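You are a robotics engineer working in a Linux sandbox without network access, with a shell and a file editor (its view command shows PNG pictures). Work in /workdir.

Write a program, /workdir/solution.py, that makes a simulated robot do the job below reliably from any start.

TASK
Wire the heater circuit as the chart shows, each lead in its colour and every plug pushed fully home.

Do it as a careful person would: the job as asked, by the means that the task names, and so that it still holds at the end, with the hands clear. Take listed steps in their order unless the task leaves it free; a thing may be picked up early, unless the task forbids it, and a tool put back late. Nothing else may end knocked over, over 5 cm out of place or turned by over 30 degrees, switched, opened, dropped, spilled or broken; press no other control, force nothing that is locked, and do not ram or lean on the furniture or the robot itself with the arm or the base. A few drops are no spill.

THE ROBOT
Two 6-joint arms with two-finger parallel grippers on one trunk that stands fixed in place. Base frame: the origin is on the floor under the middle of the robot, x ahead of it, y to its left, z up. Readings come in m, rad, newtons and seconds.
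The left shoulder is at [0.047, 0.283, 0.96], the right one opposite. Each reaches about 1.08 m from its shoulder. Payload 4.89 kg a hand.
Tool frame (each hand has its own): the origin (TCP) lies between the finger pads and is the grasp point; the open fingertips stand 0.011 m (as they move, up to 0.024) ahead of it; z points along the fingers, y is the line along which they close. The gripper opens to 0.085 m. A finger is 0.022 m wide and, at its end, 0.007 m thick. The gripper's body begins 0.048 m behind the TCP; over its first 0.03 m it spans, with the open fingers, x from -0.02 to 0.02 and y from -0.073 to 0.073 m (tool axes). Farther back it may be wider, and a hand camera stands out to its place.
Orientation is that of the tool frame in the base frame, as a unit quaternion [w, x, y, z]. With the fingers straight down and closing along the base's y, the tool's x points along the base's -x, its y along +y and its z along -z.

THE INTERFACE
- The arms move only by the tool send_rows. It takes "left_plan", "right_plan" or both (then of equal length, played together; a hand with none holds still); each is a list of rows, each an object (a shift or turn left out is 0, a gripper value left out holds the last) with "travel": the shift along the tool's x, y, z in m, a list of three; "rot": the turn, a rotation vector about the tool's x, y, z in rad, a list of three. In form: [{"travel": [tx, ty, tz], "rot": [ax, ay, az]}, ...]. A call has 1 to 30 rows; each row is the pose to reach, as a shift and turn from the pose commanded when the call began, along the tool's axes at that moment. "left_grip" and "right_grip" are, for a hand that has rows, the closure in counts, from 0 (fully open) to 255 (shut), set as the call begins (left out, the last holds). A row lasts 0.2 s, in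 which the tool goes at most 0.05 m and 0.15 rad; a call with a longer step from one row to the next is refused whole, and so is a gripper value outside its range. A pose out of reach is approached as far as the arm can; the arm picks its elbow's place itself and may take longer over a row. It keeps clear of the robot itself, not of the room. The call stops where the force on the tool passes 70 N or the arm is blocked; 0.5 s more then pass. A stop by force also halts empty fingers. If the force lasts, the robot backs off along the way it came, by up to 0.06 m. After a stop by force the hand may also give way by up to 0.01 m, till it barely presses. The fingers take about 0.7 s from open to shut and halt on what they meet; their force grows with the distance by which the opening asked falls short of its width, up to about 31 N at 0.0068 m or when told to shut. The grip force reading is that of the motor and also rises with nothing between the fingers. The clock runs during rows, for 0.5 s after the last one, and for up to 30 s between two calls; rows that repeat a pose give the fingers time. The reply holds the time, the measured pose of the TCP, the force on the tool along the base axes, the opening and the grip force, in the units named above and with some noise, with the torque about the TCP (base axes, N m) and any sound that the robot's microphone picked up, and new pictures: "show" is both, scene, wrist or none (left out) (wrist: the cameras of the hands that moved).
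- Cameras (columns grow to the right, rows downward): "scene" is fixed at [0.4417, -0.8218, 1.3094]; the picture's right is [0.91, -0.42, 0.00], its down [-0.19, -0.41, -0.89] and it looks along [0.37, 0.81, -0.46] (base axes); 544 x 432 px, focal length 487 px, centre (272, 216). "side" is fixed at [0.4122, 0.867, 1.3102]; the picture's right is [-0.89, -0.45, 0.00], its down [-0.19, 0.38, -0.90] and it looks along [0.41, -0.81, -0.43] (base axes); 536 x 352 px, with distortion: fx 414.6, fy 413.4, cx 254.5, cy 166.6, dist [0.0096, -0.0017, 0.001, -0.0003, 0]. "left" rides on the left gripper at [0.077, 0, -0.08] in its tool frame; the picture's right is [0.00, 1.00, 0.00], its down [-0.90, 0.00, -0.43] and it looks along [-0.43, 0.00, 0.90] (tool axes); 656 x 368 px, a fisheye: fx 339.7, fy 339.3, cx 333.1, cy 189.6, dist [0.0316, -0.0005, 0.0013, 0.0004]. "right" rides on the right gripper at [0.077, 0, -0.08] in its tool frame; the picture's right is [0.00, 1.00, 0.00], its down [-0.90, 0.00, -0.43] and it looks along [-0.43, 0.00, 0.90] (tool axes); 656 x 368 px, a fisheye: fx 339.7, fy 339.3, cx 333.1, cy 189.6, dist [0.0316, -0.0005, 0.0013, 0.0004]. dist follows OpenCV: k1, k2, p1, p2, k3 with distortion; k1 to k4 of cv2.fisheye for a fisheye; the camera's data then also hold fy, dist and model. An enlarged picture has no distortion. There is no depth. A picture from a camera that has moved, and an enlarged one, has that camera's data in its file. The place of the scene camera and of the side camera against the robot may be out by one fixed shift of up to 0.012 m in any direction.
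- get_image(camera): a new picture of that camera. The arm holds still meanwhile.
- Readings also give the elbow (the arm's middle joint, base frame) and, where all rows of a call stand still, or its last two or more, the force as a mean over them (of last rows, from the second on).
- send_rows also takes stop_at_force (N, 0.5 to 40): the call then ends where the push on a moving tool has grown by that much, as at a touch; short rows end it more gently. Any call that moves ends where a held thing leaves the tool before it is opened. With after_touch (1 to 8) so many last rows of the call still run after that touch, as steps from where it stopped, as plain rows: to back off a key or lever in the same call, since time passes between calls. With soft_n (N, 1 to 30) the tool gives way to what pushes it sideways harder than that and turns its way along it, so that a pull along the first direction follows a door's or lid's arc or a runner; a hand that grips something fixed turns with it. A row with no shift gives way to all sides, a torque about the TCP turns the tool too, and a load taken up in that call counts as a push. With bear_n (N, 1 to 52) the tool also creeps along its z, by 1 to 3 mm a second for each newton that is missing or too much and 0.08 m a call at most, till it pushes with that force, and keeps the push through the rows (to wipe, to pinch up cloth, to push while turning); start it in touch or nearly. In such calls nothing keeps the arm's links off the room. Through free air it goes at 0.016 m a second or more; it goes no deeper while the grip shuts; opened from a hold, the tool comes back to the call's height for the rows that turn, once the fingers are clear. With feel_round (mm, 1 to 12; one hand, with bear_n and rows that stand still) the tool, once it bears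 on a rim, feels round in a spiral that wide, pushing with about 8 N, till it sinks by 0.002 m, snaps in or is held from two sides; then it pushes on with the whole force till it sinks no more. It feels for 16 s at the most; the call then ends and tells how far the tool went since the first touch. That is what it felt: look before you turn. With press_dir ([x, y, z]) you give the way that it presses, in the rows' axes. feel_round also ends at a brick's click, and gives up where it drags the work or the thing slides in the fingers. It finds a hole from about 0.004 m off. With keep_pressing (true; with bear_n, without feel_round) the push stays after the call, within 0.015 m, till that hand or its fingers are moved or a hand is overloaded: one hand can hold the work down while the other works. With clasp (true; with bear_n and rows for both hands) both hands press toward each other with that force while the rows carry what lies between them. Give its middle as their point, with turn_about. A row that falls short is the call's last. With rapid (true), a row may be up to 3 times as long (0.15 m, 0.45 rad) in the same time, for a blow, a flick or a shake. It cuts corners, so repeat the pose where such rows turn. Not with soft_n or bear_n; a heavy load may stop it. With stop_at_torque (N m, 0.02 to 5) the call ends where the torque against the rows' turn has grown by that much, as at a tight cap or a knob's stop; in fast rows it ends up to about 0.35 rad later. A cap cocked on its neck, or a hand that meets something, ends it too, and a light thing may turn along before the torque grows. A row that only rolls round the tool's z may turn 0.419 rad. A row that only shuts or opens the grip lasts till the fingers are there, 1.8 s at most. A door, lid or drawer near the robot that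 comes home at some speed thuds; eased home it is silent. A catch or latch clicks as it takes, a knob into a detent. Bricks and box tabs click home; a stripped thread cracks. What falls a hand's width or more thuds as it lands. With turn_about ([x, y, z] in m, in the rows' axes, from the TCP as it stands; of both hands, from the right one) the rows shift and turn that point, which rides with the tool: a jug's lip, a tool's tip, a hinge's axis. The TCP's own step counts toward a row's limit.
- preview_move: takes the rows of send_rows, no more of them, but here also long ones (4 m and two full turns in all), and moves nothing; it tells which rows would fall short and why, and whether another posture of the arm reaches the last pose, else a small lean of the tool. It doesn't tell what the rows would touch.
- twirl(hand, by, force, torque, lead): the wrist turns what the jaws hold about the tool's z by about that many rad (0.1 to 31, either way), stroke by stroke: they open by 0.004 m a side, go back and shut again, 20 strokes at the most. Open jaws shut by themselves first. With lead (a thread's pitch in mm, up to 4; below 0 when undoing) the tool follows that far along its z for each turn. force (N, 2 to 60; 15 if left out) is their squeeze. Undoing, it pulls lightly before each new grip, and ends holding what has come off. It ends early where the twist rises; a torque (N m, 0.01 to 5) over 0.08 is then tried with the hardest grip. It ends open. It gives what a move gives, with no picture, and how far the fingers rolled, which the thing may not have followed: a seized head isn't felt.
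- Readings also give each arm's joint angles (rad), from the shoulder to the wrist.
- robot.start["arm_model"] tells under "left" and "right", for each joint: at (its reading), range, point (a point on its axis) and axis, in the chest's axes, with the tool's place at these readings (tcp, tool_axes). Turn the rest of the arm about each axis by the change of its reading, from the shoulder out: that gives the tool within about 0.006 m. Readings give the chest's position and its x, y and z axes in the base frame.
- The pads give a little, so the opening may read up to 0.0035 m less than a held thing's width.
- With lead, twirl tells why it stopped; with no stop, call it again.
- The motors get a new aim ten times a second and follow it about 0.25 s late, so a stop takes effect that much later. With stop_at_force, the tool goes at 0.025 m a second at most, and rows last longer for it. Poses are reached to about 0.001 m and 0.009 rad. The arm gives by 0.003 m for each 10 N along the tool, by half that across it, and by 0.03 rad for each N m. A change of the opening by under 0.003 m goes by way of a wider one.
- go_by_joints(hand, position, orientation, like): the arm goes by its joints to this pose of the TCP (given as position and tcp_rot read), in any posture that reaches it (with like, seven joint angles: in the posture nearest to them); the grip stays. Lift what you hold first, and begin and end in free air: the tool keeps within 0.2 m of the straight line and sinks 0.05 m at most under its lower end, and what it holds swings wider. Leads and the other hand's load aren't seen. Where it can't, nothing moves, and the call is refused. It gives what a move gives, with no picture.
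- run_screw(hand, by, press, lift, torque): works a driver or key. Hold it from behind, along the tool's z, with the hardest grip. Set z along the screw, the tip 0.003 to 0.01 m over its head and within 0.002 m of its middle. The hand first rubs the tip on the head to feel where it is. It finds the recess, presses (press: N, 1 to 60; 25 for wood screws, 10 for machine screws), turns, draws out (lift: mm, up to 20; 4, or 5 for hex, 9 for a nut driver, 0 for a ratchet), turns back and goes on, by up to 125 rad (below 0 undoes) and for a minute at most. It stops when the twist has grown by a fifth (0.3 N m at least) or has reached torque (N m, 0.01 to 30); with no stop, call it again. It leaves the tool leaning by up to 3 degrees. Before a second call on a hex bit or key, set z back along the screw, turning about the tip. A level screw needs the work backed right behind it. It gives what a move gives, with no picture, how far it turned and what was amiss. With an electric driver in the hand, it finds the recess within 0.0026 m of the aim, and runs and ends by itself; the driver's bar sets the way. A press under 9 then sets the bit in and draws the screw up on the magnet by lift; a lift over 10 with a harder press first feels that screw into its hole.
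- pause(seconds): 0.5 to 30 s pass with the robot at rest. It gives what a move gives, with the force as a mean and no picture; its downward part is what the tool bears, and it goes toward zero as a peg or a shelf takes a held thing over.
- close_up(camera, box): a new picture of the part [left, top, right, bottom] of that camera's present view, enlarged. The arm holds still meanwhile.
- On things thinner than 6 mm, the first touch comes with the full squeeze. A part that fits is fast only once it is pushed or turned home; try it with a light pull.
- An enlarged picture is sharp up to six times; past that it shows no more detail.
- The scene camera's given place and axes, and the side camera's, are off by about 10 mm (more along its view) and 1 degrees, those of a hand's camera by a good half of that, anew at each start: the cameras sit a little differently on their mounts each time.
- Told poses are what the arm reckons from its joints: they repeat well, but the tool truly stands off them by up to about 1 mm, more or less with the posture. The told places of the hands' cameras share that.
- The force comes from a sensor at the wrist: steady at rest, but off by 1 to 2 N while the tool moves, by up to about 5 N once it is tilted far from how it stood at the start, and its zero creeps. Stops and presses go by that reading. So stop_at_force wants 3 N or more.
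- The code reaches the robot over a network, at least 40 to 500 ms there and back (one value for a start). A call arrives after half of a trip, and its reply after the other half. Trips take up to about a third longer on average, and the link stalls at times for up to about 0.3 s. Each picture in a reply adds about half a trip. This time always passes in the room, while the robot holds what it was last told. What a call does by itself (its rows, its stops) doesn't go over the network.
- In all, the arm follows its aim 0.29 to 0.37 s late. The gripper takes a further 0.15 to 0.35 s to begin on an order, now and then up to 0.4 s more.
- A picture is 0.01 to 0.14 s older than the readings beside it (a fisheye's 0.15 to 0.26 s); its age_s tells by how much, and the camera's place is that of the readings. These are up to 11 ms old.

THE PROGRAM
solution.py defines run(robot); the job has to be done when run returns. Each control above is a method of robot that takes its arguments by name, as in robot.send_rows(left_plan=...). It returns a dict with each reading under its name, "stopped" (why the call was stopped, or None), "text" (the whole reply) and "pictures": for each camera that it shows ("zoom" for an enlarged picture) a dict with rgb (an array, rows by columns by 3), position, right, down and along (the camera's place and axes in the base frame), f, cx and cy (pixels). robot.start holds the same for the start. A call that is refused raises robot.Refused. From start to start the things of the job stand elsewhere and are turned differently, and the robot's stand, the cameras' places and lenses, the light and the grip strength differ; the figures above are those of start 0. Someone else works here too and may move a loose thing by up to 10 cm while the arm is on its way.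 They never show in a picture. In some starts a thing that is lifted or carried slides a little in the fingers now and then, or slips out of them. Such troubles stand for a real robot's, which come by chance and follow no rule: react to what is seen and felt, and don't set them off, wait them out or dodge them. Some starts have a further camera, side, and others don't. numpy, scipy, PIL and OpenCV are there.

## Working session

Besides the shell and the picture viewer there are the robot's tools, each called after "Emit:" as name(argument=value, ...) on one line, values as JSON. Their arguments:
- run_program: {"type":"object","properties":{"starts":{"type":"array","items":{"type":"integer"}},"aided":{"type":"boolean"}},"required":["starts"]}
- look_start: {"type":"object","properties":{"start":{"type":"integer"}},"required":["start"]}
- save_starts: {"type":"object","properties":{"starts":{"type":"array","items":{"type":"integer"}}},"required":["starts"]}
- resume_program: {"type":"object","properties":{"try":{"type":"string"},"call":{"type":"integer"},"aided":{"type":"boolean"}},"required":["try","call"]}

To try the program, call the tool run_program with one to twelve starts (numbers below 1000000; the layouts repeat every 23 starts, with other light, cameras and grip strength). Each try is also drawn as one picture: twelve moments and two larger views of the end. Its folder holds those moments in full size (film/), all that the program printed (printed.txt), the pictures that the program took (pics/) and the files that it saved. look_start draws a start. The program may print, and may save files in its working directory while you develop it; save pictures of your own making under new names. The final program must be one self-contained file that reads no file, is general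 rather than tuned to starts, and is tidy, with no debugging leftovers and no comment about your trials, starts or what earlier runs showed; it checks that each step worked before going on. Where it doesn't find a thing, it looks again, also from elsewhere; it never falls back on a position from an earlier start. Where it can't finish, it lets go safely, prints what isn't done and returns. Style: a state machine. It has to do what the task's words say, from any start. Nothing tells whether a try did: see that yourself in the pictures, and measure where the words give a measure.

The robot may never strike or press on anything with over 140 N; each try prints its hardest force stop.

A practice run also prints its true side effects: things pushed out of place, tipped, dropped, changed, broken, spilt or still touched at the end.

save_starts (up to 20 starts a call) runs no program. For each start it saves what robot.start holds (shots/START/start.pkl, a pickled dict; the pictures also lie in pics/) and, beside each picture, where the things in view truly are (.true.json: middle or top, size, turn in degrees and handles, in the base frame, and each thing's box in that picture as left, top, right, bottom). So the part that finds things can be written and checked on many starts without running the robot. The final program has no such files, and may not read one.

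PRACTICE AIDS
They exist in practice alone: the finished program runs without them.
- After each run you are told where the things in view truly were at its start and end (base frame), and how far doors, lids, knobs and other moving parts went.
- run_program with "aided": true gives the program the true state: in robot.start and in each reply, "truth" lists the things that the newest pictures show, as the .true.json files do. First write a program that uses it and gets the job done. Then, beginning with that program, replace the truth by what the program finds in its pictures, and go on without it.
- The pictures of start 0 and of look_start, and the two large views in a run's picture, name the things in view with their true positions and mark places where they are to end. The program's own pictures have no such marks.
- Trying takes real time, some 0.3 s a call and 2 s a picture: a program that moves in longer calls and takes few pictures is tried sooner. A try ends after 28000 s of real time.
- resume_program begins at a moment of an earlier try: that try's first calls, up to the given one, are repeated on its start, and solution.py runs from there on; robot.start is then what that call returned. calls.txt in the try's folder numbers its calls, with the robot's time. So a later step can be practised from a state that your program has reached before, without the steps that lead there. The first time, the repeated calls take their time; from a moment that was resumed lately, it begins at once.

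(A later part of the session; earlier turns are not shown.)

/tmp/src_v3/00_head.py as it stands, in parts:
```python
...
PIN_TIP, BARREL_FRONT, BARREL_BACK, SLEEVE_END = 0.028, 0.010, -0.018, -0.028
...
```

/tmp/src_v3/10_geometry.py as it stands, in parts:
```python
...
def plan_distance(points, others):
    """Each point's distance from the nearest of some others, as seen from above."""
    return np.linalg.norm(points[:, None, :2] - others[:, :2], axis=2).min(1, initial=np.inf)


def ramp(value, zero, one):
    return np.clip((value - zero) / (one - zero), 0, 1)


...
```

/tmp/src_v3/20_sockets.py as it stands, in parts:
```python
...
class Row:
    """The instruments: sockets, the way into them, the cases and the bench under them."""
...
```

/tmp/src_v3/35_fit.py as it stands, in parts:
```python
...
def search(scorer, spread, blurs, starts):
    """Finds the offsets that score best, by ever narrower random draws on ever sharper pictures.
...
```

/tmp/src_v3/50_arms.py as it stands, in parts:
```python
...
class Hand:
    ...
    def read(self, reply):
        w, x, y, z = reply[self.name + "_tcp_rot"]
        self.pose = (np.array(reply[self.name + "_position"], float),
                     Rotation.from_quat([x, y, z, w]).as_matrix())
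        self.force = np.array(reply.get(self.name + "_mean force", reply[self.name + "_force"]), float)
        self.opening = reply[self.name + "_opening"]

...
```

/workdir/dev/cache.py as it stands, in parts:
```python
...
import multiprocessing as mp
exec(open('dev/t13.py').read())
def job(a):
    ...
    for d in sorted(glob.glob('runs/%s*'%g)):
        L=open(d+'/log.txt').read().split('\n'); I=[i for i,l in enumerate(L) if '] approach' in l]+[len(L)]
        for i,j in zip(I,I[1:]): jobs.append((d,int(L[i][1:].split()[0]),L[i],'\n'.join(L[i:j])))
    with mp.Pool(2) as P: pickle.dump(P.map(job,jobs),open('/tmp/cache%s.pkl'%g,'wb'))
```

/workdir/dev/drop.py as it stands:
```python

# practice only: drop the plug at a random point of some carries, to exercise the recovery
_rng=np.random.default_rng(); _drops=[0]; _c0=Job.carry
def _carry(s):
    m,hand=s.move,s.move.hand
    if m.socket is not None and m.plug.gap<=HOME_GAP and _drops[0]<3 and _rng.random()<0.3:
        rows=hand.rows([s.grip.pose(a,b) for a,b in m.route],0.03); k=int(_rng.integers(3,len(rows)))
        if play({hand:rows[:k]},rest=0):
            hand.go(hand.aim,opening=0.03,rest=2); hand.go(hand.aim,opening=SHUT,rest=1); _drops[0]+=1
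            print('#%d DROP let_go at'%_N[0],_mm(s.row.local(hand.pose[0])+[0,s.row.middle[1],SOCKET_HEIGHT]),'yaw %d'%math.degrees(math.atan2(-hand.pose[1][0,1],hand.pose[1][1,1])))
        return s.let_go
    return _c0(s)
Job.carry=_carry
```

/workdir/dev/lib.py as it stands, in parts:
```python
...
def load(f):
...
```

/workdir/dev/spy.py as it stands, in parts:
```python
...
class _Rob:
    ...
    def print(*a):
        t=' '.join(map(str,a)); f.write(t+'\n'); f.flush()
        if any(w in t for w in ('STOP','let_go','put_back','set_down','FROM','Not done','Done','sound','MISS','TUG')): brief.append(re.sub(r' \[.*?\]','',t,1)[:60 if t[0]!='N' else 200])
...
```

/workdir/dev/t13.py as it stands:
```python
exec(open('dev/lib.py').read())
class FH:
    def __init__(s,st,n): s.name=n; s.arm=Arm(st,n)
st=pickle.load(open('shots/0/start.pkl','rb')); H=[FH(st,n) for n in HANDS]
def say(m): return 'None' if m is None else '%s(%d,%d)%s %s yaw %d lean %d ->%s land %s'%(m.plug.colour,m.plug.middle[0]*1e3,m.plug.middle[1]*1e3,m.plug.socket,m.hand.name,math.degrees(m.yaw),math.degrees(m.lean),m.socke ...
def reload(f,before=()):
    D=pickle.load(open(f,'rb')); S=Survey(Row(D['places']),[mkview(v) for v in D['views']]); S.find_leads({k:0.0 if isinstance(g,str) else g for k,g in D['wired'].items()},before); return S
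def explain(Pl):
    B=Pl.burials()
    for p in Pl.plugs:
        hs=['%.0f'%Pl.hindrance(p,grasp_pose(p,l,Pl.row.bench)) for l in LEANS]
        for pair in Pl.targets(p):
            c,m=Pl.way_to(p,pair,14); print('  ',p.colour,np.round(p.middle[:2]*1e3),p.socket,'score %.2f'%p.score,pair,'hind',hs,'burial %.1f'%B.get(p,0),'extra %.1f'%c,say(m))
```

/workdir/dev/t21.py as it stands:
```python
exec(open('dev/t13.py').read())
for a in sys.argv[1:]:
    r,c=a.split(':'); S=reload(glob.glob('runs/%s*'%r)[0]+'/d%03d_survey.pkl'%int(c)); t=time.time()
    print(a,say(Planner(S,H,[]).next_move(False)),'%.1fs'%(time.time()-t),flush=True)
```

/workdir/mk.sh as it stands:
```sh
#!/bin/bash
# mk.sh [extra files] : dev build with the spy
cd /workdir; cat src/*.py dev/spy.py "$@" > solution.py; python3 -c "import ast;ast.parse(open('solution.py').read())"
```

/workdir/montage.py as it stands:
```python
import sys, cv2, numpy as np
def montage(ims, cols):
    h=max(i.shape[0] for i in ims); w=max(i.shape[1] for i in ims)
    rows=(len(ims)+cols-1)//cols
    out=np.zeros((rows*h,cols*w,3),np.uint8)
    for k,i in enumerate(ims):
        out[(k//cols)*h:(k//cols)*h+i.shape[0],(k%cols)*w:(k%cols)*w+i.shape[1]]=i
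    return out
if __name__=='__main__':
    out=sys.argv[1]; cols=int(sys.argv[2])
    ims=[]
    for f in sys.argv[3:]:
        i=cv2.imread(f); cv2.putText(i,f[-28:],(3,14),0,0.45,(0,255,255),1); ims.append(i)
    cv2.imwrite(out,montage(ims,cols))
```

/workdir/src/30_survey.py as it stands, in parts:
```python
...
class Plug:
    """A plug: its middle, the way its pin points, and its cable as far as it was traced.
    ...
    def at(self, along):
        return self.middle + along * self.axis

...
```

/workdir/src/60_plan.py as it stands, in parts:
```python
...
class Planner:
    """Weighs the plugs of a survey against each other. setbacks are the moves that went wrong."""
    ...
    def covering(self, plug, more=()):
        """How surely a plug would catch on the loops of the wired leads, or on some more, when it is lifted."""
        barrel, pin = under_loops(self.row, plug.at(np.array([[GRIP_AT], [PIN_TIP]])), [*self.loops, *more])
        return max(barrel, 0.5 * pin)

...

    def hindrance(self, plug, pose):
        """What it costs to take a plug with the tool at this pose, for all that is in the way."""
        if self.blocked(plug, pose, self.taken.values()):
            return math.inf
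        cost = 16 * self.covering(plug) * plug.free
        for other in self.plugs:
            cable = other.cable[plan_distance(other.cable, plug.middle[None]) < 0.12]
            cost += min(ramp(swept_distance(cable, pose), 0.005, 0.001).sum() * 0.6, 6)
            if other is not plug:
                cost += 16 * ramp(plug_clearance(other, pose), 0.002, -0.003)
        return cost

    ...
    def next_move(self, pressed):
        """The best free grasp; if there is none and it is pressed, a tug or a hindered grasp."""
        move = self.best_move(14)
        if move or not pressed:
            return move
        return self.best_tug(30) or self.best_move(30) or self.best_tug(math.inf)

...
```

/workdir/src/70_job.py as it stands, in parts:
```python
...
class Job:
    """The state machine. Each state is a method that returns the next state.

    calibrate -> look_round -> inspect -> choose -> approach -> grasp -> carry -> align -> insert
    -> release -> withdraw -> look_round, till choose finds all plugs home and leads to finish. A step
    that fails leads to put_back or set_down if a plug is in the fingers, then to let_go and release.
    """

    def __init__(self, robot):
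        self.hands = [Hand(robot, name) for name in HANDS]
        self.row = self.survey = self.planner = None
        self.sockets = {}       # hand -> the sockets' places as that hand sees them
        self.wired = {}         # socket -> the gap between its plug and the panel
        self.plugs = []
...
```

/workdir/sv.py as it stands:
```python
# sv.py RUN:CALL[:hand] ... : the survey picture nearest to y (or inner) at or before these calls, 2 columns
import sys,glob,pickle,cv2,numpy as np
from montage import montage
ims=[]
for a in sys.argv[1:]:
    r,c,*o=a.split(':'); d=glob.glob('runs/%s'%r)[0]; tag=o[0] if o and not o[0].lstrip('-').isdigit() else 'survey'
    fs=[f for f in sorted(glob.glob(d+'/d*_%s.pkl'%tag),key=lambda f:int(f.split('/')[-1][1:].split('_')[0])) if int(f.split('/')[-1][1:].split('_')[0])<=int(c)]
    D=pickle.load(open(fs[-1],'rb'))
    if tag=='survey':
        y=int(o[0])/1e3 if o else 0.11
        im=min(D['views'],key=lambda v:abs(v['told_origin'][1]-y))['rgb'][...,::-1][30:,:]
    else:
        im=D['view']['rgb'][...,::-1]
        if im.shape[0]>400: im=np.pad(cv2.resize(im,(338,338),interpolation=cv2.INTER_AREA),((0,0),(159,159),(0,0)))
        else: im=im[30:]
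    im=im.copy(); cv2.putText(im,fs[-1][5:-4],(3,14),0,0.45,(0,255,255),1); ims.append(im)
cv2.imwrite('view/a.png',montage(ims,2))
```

```bash
cd /workdir && cat > dev/t22.py <<'E'
exec(open('dev/t13.py').read())
import re
def plugs_of(e):
    P=[Plug(**{k:v for k,v in d.items() if k!='mate'}) for d in e['plugs']]
    for p,d in zip(P,e['plugs']): p.mate=None if d['mate'] is None else P[d['mate']]
    return P
rows=[]
for g in ('019','021','026'):
    for e in pickle.load(open('/tmp/cache%s.pkl'%g,'rb')):
        P=plugs_of(e); row=Row(e['places'])
        if 'TUG' in e['line'] or 'FROM' in e['line']: continue
        m=re.search(r'(red|black|yellow|blue)\D+(-?\d+)\D+?(-?\d+)',e['line'].split('approach')[1])
        if not m: print(e['line']); break
        c=np.array([int(m.group(2)),int(m.group(3))])/1e3
        C=[p for p in P if p.colour==m.group(1) and p.socket is None]
        if not C: continue
        p=min(C,key=lambda p:np.linalg.norm(p.middle[:2]-c))
        if np.linalg.norm(p.middle[:2]-c)>0.01: continue
        seg=p.at(np.arange(-0.022,0.029,0.002)[:,None])
        best=(1,0,None,0)
        for o in P:
            if o in p.lead: continue
            d=np.linalg.norm(seg[:,None,:2]-o.cable[:,:2],axis=2); i,j=np.unravel_index(d.argmin(),d.shape)
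            if d[i,j]<best[0]: best=(d[i,j],o.cable[j,2]-row.bench,o,-0.022+0.002*i)
        bad=[w for w in ('STOP','let_go','set_down','put_back','MISS','DROP') if w in e['after'].replace('STOP','STOP',1)]
        rows.append((best[0],e['run'],e['call'],p.colour,best[2].colour if best[2] else None,None if not best[2] else not best[2].free,best[1],best[3],bad))
rows.sort(key=lambda r:r[0])
print(len(rows))
for r in rows[:45]: print('%.1f'%(r[0]*1e3),r[1],r[2],r[3],'by',r[4],'wired' if r[5] else 'free','h %.0f at %.0f'%(r[6]*1e3,r[7]*1e3),r[8])
E
python3 dev/t22.py; grep -m2 '] approach' runs/026_start61/log.txt
```

```text
420
0.3 021_start56 358 yellow by blue wired h 26 at -20 ['let_go', 'DROP']
0.4 021_start59 74 blue by black free h 2 at 16 []
0.6 026_start72 93 black by blue free h 10 at 18 []
0.7 019_start40 49 blue by black free h 22 at 14 []
0.7 026_start67 96 blue by yellow free h 2 at 12 []
0.9 019_start42 76 red by blue free h 2 at 16 []
0.9 019_start38 152 blue by black free h 18 at 20 []
0.9 019_start38 283 black by yellow wired h 46 at 10 []
1.0 026_start62 236 red by red wired h 6 at -8 []
1.0 026_start68 345 red by red wired h 6 at -6 []
1.2 026_start62 365 blue by black wired h 22 at 28 []
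1.3 026_start69 75 red by black free h 6 at 28 ['let_go', 'DROP']
1.4 026_start61 95 blue by black free h 2 at 28 []
1.4 026_start61 167 yellow by blue wired h 34 at 16 []
1.5 021_start57 127 blue by black free h 2 at 28 []
1.6 021_start57 75 red by black free h 2 at 12 []
1.6 026_start62 339 blue by yellow wired h 14 at 20 []
1.7 019_start42 260 black by blue wired h 14 at 10 ['MISS']
2.1 026_start68 293 black by yellow wired h 26 at 18 []
2.1 019_start49 152 black by red wired h 10 at 28 []
2.3 021_start47 77 red by black free h 2 at -12 ['STOP']
2.7 019_start51 76 red by black free h 2 at 28 []
3.0 026_start63 124 red by black free h 6 at -22 []
3.3 019_start46 178 red by red wired h 10 at -20 []
3.8 026_start72 264 red by black wired h 38 at -2 ['MISS']
4.3 021_start48 169 red by black free h 2 at 0 []
5.6 019_start38 75 red by black free h 2 at -22 []
6.3 021_start56 123 red by black free h 2 at -22 []
6.4 021_start56 148 red by black free h 2 at -22 []
6.6 019_start46 257 blue by yellow wired h 14 at 28 []
9.4 021_start48 76 blue by black free h 2 at -22 ['let_go', 'DROP']
10.2 026_start69 316 blue by yellow wired h 14 at 28 []
10.3 021_start48 194 red by black free h 2 at 28 []
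10.5 026_start71 246 yellow by red free h 2 at 28 ['let_go', 'DROP']
10.9 021_start56 201 black by red wired h 30 at 2 []
11.0 026_start69 262 black by red wired h 46 at 28 []
11.0 019_start46 75 red by black free h 6 at 28 []
11.0 019_start40 282 yellow by red wired h 2 at 28 []
11.0 026_start68 243 red by black free h 2 at -22 []
12.9 021_start50 331 black by red wired h 30 at 28 []
13.0 026_start65 174 black by yellow free h 10 at 28 []
13.4 021_start59 126 red by black free h 6 at -22 ['let_go', 'DROP']
14.8 019_start45 288 yellow by red wired h 14 at 28 []
15.1 026_start71 77 blue by black free h 6 at -22 []
15.1 021_start50 252 yellow by red wired h 26 at 28 []
#49 [136s/42s] approach blue (857,-383) right yaw 0 lean 14 -> 9 land [752, -255]
#74 [252s/96s] approach blue (735,-238) right yaw 59 lean 14 -> 7 land None
```

```bash
cd /workdir && cp -r src /tmp/src_v4 && python3 - <<'E'
p='src/60_plan.py'; s=open(p).read()
s=s.replace('''    def hindrance(self, plug, pose):
''','''    def spanned(self, plug):
        """How surely another lead's wired cable passes over a loose plug's barrel, and would ride along on it."""
        barrel = plug.at(np.linspace(BARREL_BACK, BARREL_FRONT, 8)[:, None])
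        gap = min((plan_distance(barrel, p.cable).min() for p in self.taken.values() if p not in plug.lead), default=1.0)
        return ramp(gap, 0.009, 0.004) * (plug.socket is None)

    def hindrance(self, plug, pose):
''')
s=s.replace('''        cost = 16 * self.covering(plug) * plug.free
''','''        cost = max(16 * self.covering(plug) * plug.free, 20 * self.spanned(plug))
''')
open(p,'w').write(s)
E
python3 dev/t21.py 026_start61:167 026_start72:264 021_start56:358 019_start38:283 026_start62:236 026_start68:345 026_start62:339 019_start42:260 026_start68:293 019_start46:178 019_start49:152 026_start62:365; for a in 026_start61:167 026_start72:264 021_start56:358 019_start38:283 026_start62:236 026_start68:345 026_start62:339 019_start42:260 026_start68:293 019_start46:178; do r=${a%:*}; c=${a#*:}; grep "^#$c .*approach" runs/$r/log.txt; done
```

```text
026_start61:167 yellow(879,-209)6 right yaw 0 lean 14 ->6 land [ 735. -390.] 0.1s
026_start72:264 yellow(809,-117)None right yaw -22 lean 14 ->6 land [ 751. -290.] 0.5s
021_start56:358 yellow(831,-110)6 right yaw 0 lean 14 ->8 land [668. -57.] 0.1s
019_start38:283 black(725,45)None right yaw 0 lean 20 ->0 land [ 753. -169.] 0.3s
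026_start62:236 blue(765,-316)None right yaw 0 lean 14 ->9 land None 0.8s
026_start68:345 red(878,120)1 left yaw 0 lean 14 ->2 land [750. 224.] 0.1s
026_start62:339 red(879,45)2 left yaw 0 lean 14 ->1 land [717.  -1.] 0.7s
019_start42:260 None 0.1s
026_start68:293 black(768,-162)None right yaw -52 lean 14 ->5 land None 0.0s
019_start46:178 red(878,-31)4 left yaw 0 lean 14 ->4 land [716.  87.] 0.3s
019_start49:152 black(758,-227)None left yaw 7 lean 24 ->5 land [736. 170.] 1.1s
026_start62:365 blue(732,-128)None right yaw 82 lean 14 ->7 land None 0.0s
#167 [625s/259s] approach guard yellow (799,-362) right yaw -45 lean 14 -> 8 land None
#264 [1016s/493s] approach guard red (818,210) left yaw 15 lean 14 -> 1 land None
#358 [1806s/711s] approach guard yellow (725,-236) right yaw -37 lean 14 -> 8 land None
#283 [946s/517s] approach guard black (831,-185) right yaw -15 lean 20 -> 5 land None
#236 [863s/394s] approach guard red (779,63) left yaw 0 lean 24 -> 2 land [716, 165]
#345 [1378s/728s] approach guard red (745,12) left yaw -52 lean 14 -> 2 land None
#339 [1306s/638s] approach guard blue (753,-264) right yaw 15 lean 14 -> 9 land [718, -106]
#260 [924s/503s] approach guard black (749,-264) right yaw 0 lean 14 -> 5 land None
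#293 [1196s/609s] approach guard black (768,-162) right yaw -52 lean 14 -> 5 land None
#178 [590s/311s] approach guard red (665,179) left yaw 142 lean 14 -> 3 land None
```

```bash
cd /workdir && cat > dev/t23.py <<'E'
exec(open('dev/t13.py').read())
for a in sys.argv[1:]:
    r,c=a.split(':'); S=reload(glob.glob('runs/%s*'%r)[0]+'/d%03d_survey.pkl'%int(c)); Pl=Planner(S,H,[]); explain(Pl)
    print(a,say(Pl.next_move(True)),flush=True)
E
python3 dev/t23.py 019_start42:260; python3 sv.py 019_start42:260; python3 dev/t19.py 2>&1 | cut -c1-170
```

```text
   black [788. -41.] None score 0.78 (0, 5) hind ['16', '16', '16', '16'] burial 0.0 extra inf None
   black [788. -41.] None score 0.78 (5, 0) hind ['16', '16', '16', '16'] burial 0.0 extra inf None
   black [ 749. -264.] None score 0.52 (0, 5) hind ['20', '20', '20', '20'] burial 0.0 extra inf None
   black [ 749. -264.] None score 0.52 (5, 0) hind ['20', '20', '20', '20'] burial 0.0 extra inf None
019_start42:260 black(700,-264)None right yaw 0 lean 2 ->None land None
11 2s red>1 b6 (-172,-120) | blu>9 b6 (-138,180) | yel>8 b3 (-137,180) | bla>0g b0 (-172,-120) | red>3 b0 (-155,-140)
17 3s blu>7 b6 (-137,-180) | yel>8 b3 (-120,180) | red>4g b3 (-155,200) | bla>0g b0 (-137,260) X | red>2 b0 (-137,180)
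1 2s red>4 b4 (-137,180) | bla>5g b2 (-137,260) | blu>9g b0 (-155,180) | red>2 b0 (-137,180) | yel>6 b0 (-155,-180)
10 2s blu>9 b3 stay | red>4 b3 stay | bla>0 b3 (-137,-280) | red>1 b0 (-172,-220) | yel>6 b0 (-155,-180)
13 3s blu>9 b0 stay | red>4 b0 (-155,200) | bla>5 b0 stay | red>2 b0 (-138,180) | yel>8 b0 (-172,180)
14 2s blu>7 b3 (-137,-180) | red>4 b3 (-137,200) | bla>0 b3 (-137,-280) | yel>8 b0 (-172,160) | red>2 b0 (-137,180)
16 2s red>4 b8 stay | red>1 b5 (-173,-120) | bla>5g b2 (-155,-280) X | blu>7 b3 stay | yel>8g b0 (-173,180)
19 2s red>4 b6 (-137,180) | red>2 b6 (-138,180) | bla>5g b3 (-173,260) | blu>9g b3 (-155,180) | yel>8g b0 (-173,180)
2 2s blu>9 b2 (-137,220) | red>4 b2 (-137,200) | bla>5 b2 (-137,260) | yel>8g b0 (-172,180) | red>2 b0 (-137,180)
21 3s blu>9 b5 (-137,160) | yel>8g b4 (-137,120) | bla>0 b4 (-137,-220) | red>3g b2 (-155,-140) | red>1g b0 (-172,-220)
3 4s red>4 b1 (-120,160) | red>2 b1 (-137,180) | bla>5g b0 (-172,260) | blu>7 b0 (-137,-180) | yel>8 b0 (-172,180)
4 1s red>4 b3 stay | bla>5 b3 stay | blu>7 b3 stay | yel>8 b0 (-172,180) | red>2 b0 (-137,180)
7 2s red>4 b4 (-137,180) | bla>5g b1 (-137,260) | blu>9g b0 (-155,180) | red>2 b0 (-137,180) | yel>8 b0 (-172,180)
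8 2s bla>5 b3 stay | blu>9 b3 stay | red>3g b0 (-155,-140) | red>2 b0 (-137,180) | yel>6 b0 (-155,-180)
```

View /workdir/view/a.png

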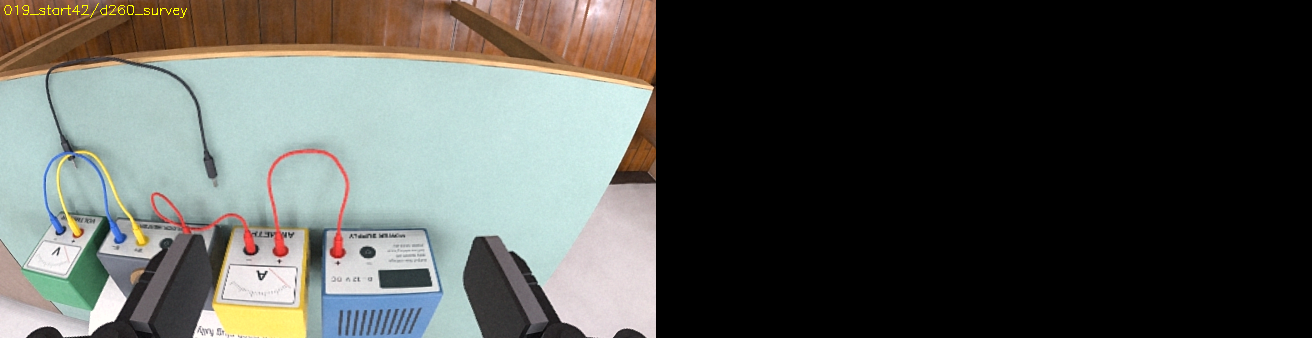

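```bash
cd /workdir && ./mk.sh dev/drop.py && cp -r src /tmp/src_v5
```

```text
(no output)
```

Emit:
run_program(starts=[73,74,75,76,77,78,79,80,81,82,83,84])

```text
start 73: the program ran to its end; ended at 765 s after 370 calls; force stops 0; side effects: none; picture: runs/028_start73/film.png
truly, at the start (base frame, m): red lead middle [0.773, 0.439, 0.743]; red plug middle [0.87, 0.472, 0.746], turned -104.0 degrees; red plug middle [0.844, 0.365, 0.746], turned -104.0 degrees; red lead middle [0.728, 0.117, 0.743]; red plug middle [0.777, 0.208, 0.746], turned -61.0 degrees; red plug middle [0.832, 0.112, 0.746], turned -61.0 degrees; black lead middle [0.644, -0.081, 0.739]; black plug middle [0.707, 0.057, 0.746], turned -71.0 degrees; black plug middle [0.776, -0.16, 0.746], turned -72.0 degrees; yellow lead middle [0.825, -0.315, 0.743]; yellow plug middle [0.928, -0.309, 0.746], turned -119.0 degrees; yellow plug middle [0.875, -0.406, 0.746], turned -119.0 degrees; blue lead middle [0.672, -0.138, 0.743]; blue plug middle [0.768, -0.1, 0.746], turned -100.0 degrees; blue plug middle [0.748, -0.208, 0.746], turned -101.0 degrees
truly, at the end (base frame, m): red lead middle [0.794, 0.183, 0.769]; red plug middle [0.88, 0.22, 0.785], turned -90.0 degrees; red plug middle [0.88, 0.145, 0.785], turned -90.0 degrees; red lead middle [0.792, 0.063, 0.774]; red plug middle [0.88, 0.105, 0.785], turned -90.0 degrees; red plug middle [0.88, 0.02, 0.785], turned -90.0 degrees; black lead middle [0.794, 0.119, 0.763]; black plug middle [0.88, 0.26, 0.785], turned -90.0 degrees; black plug middle [0.88, -0.02, 0.785], turned -90.0 degrees; yellow lead middle [0.796, -0.122, 0.77]; yellow plug middle [0.88, -0.06, 0.785], turned -90.0 degrees; yellow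 plug middle [0.88, -0.185, 0.785], turned -90.0 degrees; blue lead middle [0.797, -0.162, 0.767]; blue plug middle [0.88, -0.1, 0.785], turned -90.0 degrees; blue plug middle [0.88, -0.225, 0.785], turned -90.0 degrees
5 #234 DROP let_go at yaw -36; #234 let_go z 89.7 open 0.0; Done: all ten plugs are home. 1718

start 74: the program ran to its end; ended at 760 s after 381 calls; force stops 0; side effects: none; picture: runs/028_start74/film.png
truly, at the start (base frame, m): red lead middle [0.556, 0.343, 0.734]; red plug middle [0.639, 0.401, 0.746], turned -88.0 degrees; red plug middle [0.644, 0.291, 0.746], turned -87.0 degrees; red lead middle [0.716, 0.082, 0.743]; red plug middle [0.796, 0.147, 0.746], turned -83.0 degrees; red plug middle [0.809, 0.038, 0.746], turned -83.0 degrees; black lead middle [0.676, -0.082, 0.743]; black plug middle [0.808, -0.005, 0.746], turned -109.0 degrees; black plug middle [0.737, -0.227, 0.746], turned -111.0 degrees; yellow lead middle [0.728, -0.451, 0.743]; yellow plug middle [0.769, -0.356, 0.746], turned -55.0 degrees; yellow plug middle [0.832, -0.447, 0.746], turned -55.0 degrees; blue lead middle [0.712, -0.236, 0.743]; blue plug middle [0.775, -0.155, 0.746], turned -70.0 degrees; blue plug middle [0.814, -0.258, 0.746], turned -69.0 degrees
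truly, at the end (base frame, m): red lead middle [0.749, 0.124, 0.761]; red plug middle [0.83, 0.095, 0.785], turned -90.0 degrees; red plug middle [0.83, 0.17, 0.785], turned -90.0 degrees; red lead middle [0.744, 0.012, 0.769]; red plug middle [0.83, 0.055, 0.785], turned -90.0 degrees; red plug middle [0.83, -0.03, 0.785], turned -90.0 degrees; black lead middle [0.748, 0.068, 0.755]; black plug middle [0.83, 0.21, 0.785], turned -90.0 degrees; black plug middle [0.83, -0.07, 0.785], turned -90.0 degrees; yellow lead middle [0.746, -0.172, 0.77]; yellow plug middle [0.83, -0.11, 0.785], turned -90.0 degrees; yellow plug middle [0.83, -0.235, 0.785], turned -90.0 degrees; blue lead middle [0.746, -0.212, 0.77]; blue plug middle [0.83, -0.15, 0.785], turned -90.0 degrees; blue plug middle [0.83, -0.275, 0.785], turned -90.0 degrees
7 #223 DROP let_go at yaw 0; #223 let_go z 51.2 open 0.0; Done: all ten plugs are home. 1665

start 75: the program ran to its end; ended at 900 s after 440 calls; force stops 0; side effects: none; picture: runs/028_start75/film.png
truly, at the start (base frame, m): red lead middle [0.643, 0.423, 0.744]; red plug middle [0.678, 0.524, 0.746], turned -49.0 degrees; red plug middle [0.743, 0.434, 0.746], turned -49.0 degrees; red lead middle [0.659, 0.35, 0.743]; red plug middle [0.762, 0.359, 0.746], turned -117.0 degrees; red plug middle [0.712, 0.261, 0.746], turned -117.0 degrees; black lead middle [0.663, 0.032, 0.742]; black plug middle [0.801, 0.1, 0.746], turned -112.0 degrees; black plug middle [0.714, -0.113, 0.746], turned -112.0 degrees; yellow lead middle [0.754, -0.338, 0.743]; yellow plug middle [0.804, -0.247, 0.746], turned -61.0 degrees; yellow plug middle [0.857, -0.344, 0.746], turned -61.0 degrees; blue lead middle [0.691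, -0.033, 0.743]; blue plug middle [0.755, 0.048, 0.746], turned -71.0 degrees; blue plug middle [0.792, -0.056, 0.746], turned -71.0 degrees
truly, at the end (base frame, m): red lead middle [0.745, 0.232, 0.765]; red plug middle [0.83, 0.27, 0.785], turned -90.0 degrees; red plug middle [0.83, 0.195, 0.785], turned -90.0 degrees; red lead middle [0.746, 0.114, 0.764]; red plug middle [0.83, 0.155, 0.785], turned -90.0 degrees; red plug middle [0.83, 0.07, 0.785], turned -90.0 degrees; black lead middle [0.746, 0.171, 0.759]; black plug middle [0.83, 0.31, 0.785], turned -90.0 degrees; black plug middle [0.83, 0.03, 0.785], turned -90.0 degrees; yellow lead middle [0.746, -0.072, 0.77]; yellow plug middle [0.83, -0.01, 0.785], turned -90.0 degrees; yellow plug middle [0.83, -0.135, 0.785], turned -90.0 degrees; blue lead middle [0.746, -0.112, 0.769]; blue plug middle [0.83, -0.05, 0.785], turned -90.0 degrees; blue plug middle [0.83, -0.175, 0.785], turned -90.0 degrees; dropper middle [0.7, -0.785, 0.785], turned -90.0 degrees
9 #241 approach guard red (829,153) FROM 3 gap -0.2 left yaw 0; #370 approach guard red (829,193) FROM 2 gap -0.1 left yaw 0; Done: all ten plugs are home. 2009

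start 76: the program ran to its end; ended at 797 s after 413 calls; force stops 0; side effects: none; picture: runs/028_start76/film.png
truly, at the start (base frame, m): red lead middle [0.624, 0.447, 0.743]; red plug middle [0.715, 0.495, 0.746], turned -94.0 degrees; red plug middle [0.708, 0.385, 0.746], turned -94.0 degrees; red lead middle [0.647, 0.278, 0.743]; red plug middle [0.74, 0.322, 0.746], turned -97.0 degrees; red plug middle [0.727, 0.213, 0.746], turned -97.0 degrees; black lead middle [0.691, -0.02, 0.742]; black plug middle [0.816, 0.069, 0.746], turned -103.0 degrees; black plug middle [0.764, -0.155, 0.746], turned -103.0 degrees; yellow lead middle [0.755, -0.378, 0.743]; yellow plug middle [0.802, -0.286, 0.746], turned -59.0 degrees; yellow plug middle [0.859, -0.38, 0.746], turned -59.0 degrees; blue lead middle [0.618, -0.046, 0.743]; blue plug middle [0.717, -0.02, 0.746], turned -107.0 degrees; blue plug middle [0.686, -0.121, 0.746], turned -105.0 degrees
truly, at the end (base frame, m): red lead middle [0.745, 0.183, 0.767]; red plug middle [0.83, 0.22, 0.785], turned -90.0 degrees; red plug middle [0.83, 0.145, 0.785], turned -90.0 degrees; red lead middle [0.743, 0.062, 0.77]; red plug middle [0.83, 0.105, 0.785], turned -90.0 degrees; red plug middle [0.83, 0.02, 0.785], turned -90.0 degrees; black lead middle [0.748, 0.119, 0.756]; black plug middle [0.83, 0.26, 0.785], turned -90.0 degrees; black plug middle [0.83, -0.02, 0.785], turned -90.0 degrees; yellow lead middle [0.746, -0.122, 0.77]; yellow plug middle [0.83, -0.06, 0.785], turned -90.0 degrees; yellow plug middle [0.83, -0.185, 0.785], turned -90.0 degrees; blue lead middle [0.747, -0.163, 0.768]; blue plug middle [0.83, -0.1, 0.785], turned -90.0 degrees; blue plug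 middle [0.83, -0.225, 0.785], turned -90.0 degrees
8 #304 let_go z 126.5 open 0.0; #343 approach guard red (828,219) FROM 1 gap -0.1 left yaw 0; Done: all ten plugs are home. 1860

start 77: the program ran to its end; ended at 602 s after 327 calls; force stops 0; side effects: none; picture: runs/028_start77/film.png
truly, at the start (base frame, m): red lead middle [0.568, 0.391, 0.738]; red plug middle [0.639, 0.465, 0.746], turned -77.0 degrees; red plug middle [0.665, 0.358, 0.746], turned -77.0 degrees; red lead middle [0.712, 0.258, 0.743]; red plug middle [0.785, 0.331, 0.746], turned -77.0 degrees; red plug middle [0.809, 0.224, 0.746], turned -77.0 degrees; black lead middle [0.639, -0.115, 0.742]; black plug middle [0.668, 0.035, 0.746], turned -59.0 degrees; black plug middle [0.786, -0.162, 0.746], turned -59.0 degrees; yellow lead middle [0.641, -0.268, 0.743]; yellow plug middle [0.744, -0.277, 0.746], turned -127.0 degrees; yellow plug middle [0.678, -0.365, 0.746], turned -127.0 degrees; blue lead middle [0.635, -0.16, 0.744]; blue plug middle [0.72, -0.102, 0.746], turned -86.0 degrees; blue plug middle [0.725, -0.212, 0.746], turned -88.0 degrees
truly, at the end (base frame, m): red lead middle [0.744, 0.181, 0.768]; red plug middle [0.83, 0.22, 0.785], turned -91.0 degrees; red plug middle [0.83, 0.145, 0.785], turned -90.0 degrees; red lead middle [0.745, 0.063, 0.766]; red plug middle [0.83, 0.105, 0.785], turned -90.0 degrees; red plug middle [0.83, 0.02, 0.785], turned -90.0 degrees; black lead middle [0.744, 0.118, 0.762]; black plug middle [0.83, 0.26, 0.785], turned -90.0 degrees; black plug middle [0.83, -0.02, 0.785], turned -90.0 degrees; yellow lead middle [0.746, -0.122, 0.771]; yellow plug middle [0.83, -0.06, 0.785], turned -90.0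 degrees; yellow plug middle [0.83, -0.185, 0.785], turned -90.0 degrees; blue lead middle [0.746, -0.162, 0.768]; blue plug middle [0.83, -0.1, 0.785], turned -90.0 degrees; blue plug middle [0.83, -0.225, 0.785], turned -90.0 degrees
1 Done: all ten plugs are home. 1470

start 78: the program ran to its end; ended at 608 s after 340 calls; force stops 0; side effects: none; picture: runs/028_start78/film.png
truly, at the start (base frame, m): red lead middle [0.717, 0.315, 0.743]; red plug middle [0.812, 0.353, 0.746], turned -101.0 degrees; red plug middle [0.793, 0.245, 0.746], turned -100.0 degrees; red lead middle [0.617, 0.171, 0.744]; red plug middle [0.695, 0.239, 0.746], turned -80.0 degrees; red plug middle [0.712, 0.131, 0.746], turned -81.0 degrees; black lead middle [0.678, 0.112, 0.742]; black plug middle [0.799, 0.205, 0.746], turned -101.0 degrees; black plug middle [0.755, -0.02, 0.746], turned -101.0 degrees; yellow lead middle [0.744, -0.389, 0.743]; yellow plug middle [0.804, -0.305, 0.746], turned -67.0 degrees; yellow plug middle [0.847, -0.406, 0.746], turned -67.0 degrees; blue lead middle [0.658, -0.141, 0.743]; blue plug middle [0.744, -0.083, 0.746], turned -88.0 degrees; blue plug middle [0.747, -0.193, 0.746], turned -88.0 degrees
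truly, at the end (base frame, m): red lead middle [0.745, 0.182, 0.765]; red plug middle [0.83, 0.22, 0.785], turned -90.0 degrees; red plug middle [0.83, 0.145, 0.785], turned -90.0 degrees; red lead middle [0.744, 0.062, 0.769]; red plug middle [0.83, 0.105, 0.785], turned -90.0 degrees; red plug middle [0.83, 0.02, 0.785], turned -90.0 degrees; black lead middle [0.744, 0.119, 0.763]; black plug middle [0.83, 0.26, 0.785], turned -90.0 degrees; black plug middle [0.83, -0.02, 0.785], turned -90.0 degrees; yellow lead middle [0.745, -0.123, 0.772]; yellow plug middle [0.83, -0.06, 0.785], turned -90.0 degrees; yellow plug middle [0.83, -0.185, 0.785], turned -90.0 degrees; blue lead middle [0.746, -0.162, 0.77]; blue plug middle [0.83, -0.1, 0.785], turned -90.0 degrees; blue plug middle [0.83, -0.225, 0.785], turned -90.0 degrees
3 #106 DROP let_go at yaw 90; #106 let_go z 194.7 open 0.0; Done: all ten plugs are home. 1465

start 79: the program ran to its end; ended at 636 s after 344 calls; force stops 0; side effects: none; picture: runs/028_start79/film.png
truly, at the start (base frame, m): red lead middle [0.76, 0.369, 0.743]; red plug middle [0.836, 0.438, 0.746], turned -80.0 degrees; red plug middle [0.855, 0.33, 0.746], turned -80.0 degrees; red lead middle [0.597, 0.109, 0.742]; red plug middle [0.693, 0.147, 0.746], turned -101.0 degrees; red plug middle [0.672, 0.039, 0.746], turned -101.0 degrees; black lead middle [0.688, 0.028, 0.742]; black plug middle [0.785, 0.159, 0.746], turned -86.0 degrees; black plug middle [0.801, -0.07, 0.746], turned -86.0 degrees; yellow lead middle [0.779, -0.457, 0.743]; yellow plug middle [0.849, -0.381, 0.746], turned -75.0 degrees; yellow plug middle [0.878, -0.487, 0.746], turned -75.0 degrees; blue lead middle [0.653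, -0.211, 0.743]; blue plug middle [0.739, -0.156, 0.746], turned -90.0 degrees; blue plug middle [0.74, -0.266, 0.746], turned -90.0 degrees
truly, at the end (base frame, m): red lead middle [0.744, 0.133, 0.768]; red plug middle [0.83, 0.17, 0.785], turned -90.0 degrees; red plug middle [0.83, 0.095, 0.785], turned -90.0 degrees; red lead middle [0.742, 0.012, 0.774]; red plug middle [0.83, 0.055, 0.785], turned -90.0 degrees; red plug middle [0.83, -0.03, 0.785], turned -90.0 degrees; black lead middle [0.741, 0.064, 0.76]; black plug middle [0.83, 0.21, 0.785], turned -90.0 degrees; black plug middle [0.83, -0.07, 0.785], turned -90.0 degrees; yellow lead middle [0.745, -0.173, 0.772]; yellow plug middle [0.83, -0.11, 0.785], turned -90.0 degrees; yellow plug middle [0.83, -0.235, 0.785], turned -90.0 degrees; blue lead middle [0.746, -0.212, 0.771]; blue plug middle [0.83, -0.15, 0.785], turned -90.0 degrees; blue plug middle [0.83, -0.275, 0.785], turned -90.0 degrees
3 #157 DROP let_go at yaw 34; #157 let_go z 97.1 open 0.0; Done: all ten plugs are home. 1473

start 80: the program ran to its end; ended at 885 s after 415 calls; force stops 0; side effects: none; picture: runs/028_start80/film.png
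truly, at the start (base frame, m): red lead middle [0.821, 0.474, 0.743]; red plug middle [0.923, 0.485, 0.746], turned -116.0 degrees; red plug middle [0.875, 0.386, 0.746], turned -116.0 degrees; red lead middle [0.606, 0.293, 0.742]; red plug middle [0.709, 0.293, 0.746], turned -122.0 degrees; red plug middle [0.65, 0.2, 0.746], turned -122.0 degrees; black lead middle [0.665, -0.022, 0.742]; black plug middle [0.799, 0.05, 0.746], turned -109.0 degrees; black plug middle [0.721, -0.164, 0.746], turned -111.0 degrees; yellow lead middle [0.766, -0.313, 0.743]; yellow plug middle [0.869, -0.302, 0.746], turned -116.0 degrees; yellow plug middle [0.82, -0.401, 0.746], turned -116.0 degrees; blue lead middle [0.696, -0.03, 0.743]; blue plug middle [0.797, -0.03, 0.746], turned -122.0 degrees; blue plug middle [0.747, -0.116, 0.746], turned -116.0 degrees
truly, at the end (base frame, m): red lead middle [0.746, 0.182, 0.763]; red plug middle [0.83, 0.22, 0.785], turned -90.0 degrees; red plug middle [0.83, 0.144, 0.785], turned -90.0 degrees; red lead middle [0.743, 0.062, 0.771]; red plug middle [0.83, 0.105, 0.785], turned -90.0 degrees; red plug middle [0.83, 0.02, 0.785], turned -90.0 degrees; black lead middle [0.743, 0.123, 0.765]; black plug middle [0.83, 0.26, 0.785], turned -90.0 degrees; black plug middle [0.83, -0.02, 0.785], turned -90.0 degrees; yellow lead middle [0.745, -0.123, 0.774]; yellow plug middle [0.83, -0.06, 0.785], turned -90.0 degrees; yellow plug middle [0.83, -0.185, 0.785], turned -90.0 degrees; blue lead middle [0.748, -0.165, 0.769]; blue plug middle [0.83, -0.1, 0.785], turned 90.0 degrees; blue plug middle [0.83, -0.225, 0.785], turned -90.0 degrees
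8 #228 let_go z 51.0 open 0.0; #241 approach guard yellow (830,-186) FROM 8 gap -0.0 right ; Done: all ten plugs are home. 2010

start 81: the program ran to its end; ended at 763 s after 407 calls; force stops 0; side effects: none; picture: runs/028_start81/film.png
truly, at the start (base frame, m): red lead middle [0.634, 0.369, 0.743]; red plug middle [0.682, 0.46, 0.746], turned -60.0 degrees; red plug middle [0.738, 0.365, 0.746], turned -60.0 degrees; red lead middle [0.675, 0.247, 0.743]; red plug middle [0.76, 0.306, 0.746], turned -88.0 degrees; red plug middle [0.764, 0.196, 0.746], turned -88.0 degrees; black lead middle [0.675, 0.041, 0.743]; black plug middle [0.758, 0.159, 0.746], turned -85.0 degrees; black plug middle [0.797, -0.059, 0.746], turned -86.0 degrees; yellow lead middle [0.781, -0.362, 0.743]; yellow plug middle [0.867, -0.305, 0.746], turned -88.0 degrees; yellow plug middle [0.87, -0.414, 0.746], turned -88.0 degrees; blue lead middle [0.689, -0.035, 0.743]; blue plug middle [0.789, 0.002, 0.746], turned -99.0 degrees; blue plug middle [0.762, -0.105, 0.746], turned -101.0 degrees
truly, at the end (base frame, m): red lead middle [0.744, 0.182, 0.769]; red plug middle [0.83, 0.22, 0.785], turned -90.0 degrees; red plug middle [0.83, 0.145, 0.785], turned -90.0 degrees; red lead middle [0.746, 0.062, 0.764]; red plug middle [0.83, 0.105, 0.785], turned -90.0 degrees; red plug middle [0.83, 0.02, 0.785], turned -90.0 degrees; black lead middle [0.742, 0.121, 0.766]; black plug middle [0.83, 0.26, 0.785], turned -90.0 degrees; black plug middle [0.83, -0.02, 0.785], turned -90.0 degrees; yellow lead middle [0.748, -0.127, 0.765]; yellow plug middle [0.83, -0.06, 0.785], turned -91.0 degrees; yellow plug middle [0.83, -0.185, 0.785], turned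 -90.0 degrees; blue lead middle [0.748, -0.161, 0.765]; blue plug middle [0.83, -0.1, 0.785], turned -90.0 degrees; blue plug middle [0.83, -0.225, 0.785], turned -90.0 degrees
7 #332 DROP let_go at yaw 52; #332 let_go z 84.1 open 0.0; Done: all ten plugs are home. 1752

start 82: the program ran to its end; ended at 685 s after 382 calls; force stops 0; side effects: none; picture: runs/028_start82/film.png
truly, at the start (base frame, m): red lead middle [0.785, 0.348, 0.743]; red plug middle [0.865, 0.414, 0.746], turned -82.0 degrees; red plug middle [0.879, 0.305, 0.746], turned -82.0 degrees; red lead middle [0.716, 0.121, 0.743]; red plug middle [0.748, 0.219, 0.746], turned -50.0 degrees; red plug middle [0.818, 0.134, 0.746], turned -50.0 degrees; black lead middle [0.685, -0.078, 0.742]; black plug middle [0.746, 0.06, 0.746], turned -71.0 degrees; black plug middle [0.819, -0.158, 0.746], turned -71.0 degrees; yellow lead middle [0.818, -0.479, 0.743]; yellow plug middle [0.904, -0.422, 0.746], turned -88.0 degrees; yellow plug middle [0.907, -0.532, 0.746], turned -88.0 degrees; blue lead middle [0.667, -0.274, 0.743]; blue plug middle [0.728, -0.191, 0.746], turned -68.0 degrees; blue plug middle [0.769, -0.293, 0.746], turned -68.0 degrees
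truly, at the end (base frame, m): red lead middle [0.793, 0.082, 0.771]; red plug middle [0.88, 0.12, 0.785], turned -91.0 degrees; red plug middle [0.88, 0.045, 0.785], turned -90.0 degrees; red lead middle [0.795, -0.038, 0.766]; red plug middle [0.88, 0.005, 0.785], turned -90.0 degrees; red plug middle [0.88, -0.08, 0.785], turned -90.0 degrees; black lead middle [0.791, 0.022, 0.769]; black plug middle [0.88, 0.16, 0.785], turned -90.0 degrees; black plug middle [0.88, -0.12, 0.785], turned -90.0 degrees; yellow lead middle [0.795, -0.223, 0.772]; yellow plug middle [0.88, -0.16, 0.785], turned -90.0 degrees; yellow plug middle [0.88, -0.285, 0.785], turned -90.0 degrees; blue lead middle [0.796, -0.262, 0.77]; blue plug middle [0.88, -0.2, 0.785], turned -90.0 degrees; blue plug middle [0.88, -0.325, 0.785], turned -90.0 degrees
7 #176 DROP let_go at yaw 12; #176 let_go z 84.2 open 0.0; Done: all ten plugs are home. 1627

start 83: the program ran to its end; ended at 739 s after 374 calls; force stops 0; side effects: none; picture: runs/028_start83/film.png
truly, at the start (base frame, m): red lead middle [0.717, 0.4, 0.743]; red plug middle [0.82, 0.408, 0.746], turned -118.0 degrees; red plug middle [0.769, 0.31, 0.746], turned -118.0 degrees; red lead middle [0.643, 0.19, 0.743]; red plug middle [0.723, 0.255, 0.746], turned -83.0 degrees; red plug middle [0.737, 0.146, 0.746], turned -83.0 degrees; black lead middle [0.689, -0.005, 0.742]; black plug middle [0.798, 0.103, 0.746], turned -94.0 degrees; black plug middle [0.781, -0.127, 0.746], turned -94.0 degrees; yellow lead middle [0.809, -0.378, 0.743]; yellow plug middle [0.911, -0.361, 0.746], turned -112.0 degrees; yellow plug middle [0.87, -0.463, 0.746], turned -112.0 degrees; blue lead middle [0.72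, -0.288, 0.743]; blue plug middle [0.807, -0.233, 0.746], turned -90.0 degrees; blue plug middle [0.808, -0.344, 0.746], turned -90.0 degrees
truly, at the end (base frame, m): red lead middle [0.744, 0.132, 0.769]; red plug middle [0.83, 0.17, 0.785], turned -90.0 degrees; red plug middle [0.83, 0.095, 0.785], turned -90.0 degrees; red lead middle [0.746, 0.012, 0.764]; red plug middle [0.83, 0.055, 0.785], turned -90.0 degrees; red plug middle [0.83, -0.03, 0.785], turned -90.0 degrees; black lead middle [0.742, 0.071, 0.766]; black plug middle [0.83, 0.21, 0.785], turned -90.0 degrees; black plug middle [0.83, -0.07, 0.785], turned -90.0 degrees; yellow lead middle [0.746, -0.173, 0.77]; yellow plug middle [0.83, -0.11, 0.785], turned -90.0 degrees; yellow plug middle [0.83, -0.235, 0.785], turned -90.0 degrees; blue lead middle [0.746, -0.212, 0.768]; blue plug middle [0.83, -0.15, 0.785], turned -90.0 degrees; blue plug middle [0.83, -0.275, 0.785], turned -90.0 degrees
5 #183 DROP let_go at yaw 89; #183 let_go z 330.3 open 0.0; Done: all ten plugs are home. 1669

start 84: the program ran to its end; ended at 747 s after 386 calls; force stops 0; side effects: none; picture: runs/028_start84/film.png
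truly, at the start (base frame, m): red lead middle [0.699, 0.321, 0.743]; red plug middle [0.801, 0.336, 0.746], turned -114.0 degrees; red plug middle [0.757, 0.235, 0.746], turned -114.0 degrees; red lead middle [0.769, 0.0, 0.743]; red plug middle [0.852, 0.062, 0.746], turned -85.0 degrees; red plug middle [0.861, -0.048, 0.746], turned -85.0 degrees; black lead middle [0.749, -0.093, 0.743]; black plug middle [0.845, 0.01, 0.746], turned -98.0 degrees; black plug middle [0.858, -0.209, 0.746], turned -93.0 degrees; yellow lead middle [0.659, -0.463, 0.743]; yellow plug middle [0.742, -0.402, 0.746], turned -86.0 degrees; yellow plug middle [0.75, -0.512, 0.746], turned -86.0 degrees; blue lead middle [0.769, -0.33, 0.743]; blue plug middle [0.856, -0.275, 0.746], turned -90.0 degrees; blue plug middle [0.857, -0.386, 0.746], turned -90.0 degrees
truly, at the end (base frame, m): red lead middle [0.794, 0.032, 0.769]; red plug middle [0.88, 0.07, 0.785], turned -90.0 degrees; red plug middle [0.88, -0.005, 0.785], turned -90.0 degrees; red lead middle [0.796, -0.089, 0.764]; red plug middle [0.88, -0.045, 0.785], turned -90.0 degrees; red plug middle [0.88, -0.13, 0.785], turned -90.0 degrees; black lead middle [0.792, -0.03, 0.766]; black plug middle [0.88, 0.11, 0.785], turned -90.0 degrees; black plug middle [0.88, -0.17, 0.785], turned -90.0 degrees; yellow lead middle [0.796, -0.272, 0.771]; yellow plug middle [0.88, -0.21, 0.785], turned -90.0 degrees; yellow plug middle [0.88, -0.335, 0.785], turned -90.0 degrees; blue lead middle [0.797, -0.313, 0.768]; blue plug middle [0.88, -0.25, 0.785], turned -90.0 degrees; blue plug middle [0.88, -0.375, 0.785], turned -90.0 degrees
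7 #129 DROP let_go at yaw 34; #129 let_go z 84.8 open 0.0; Done: all ten plugs are home. 1771
```

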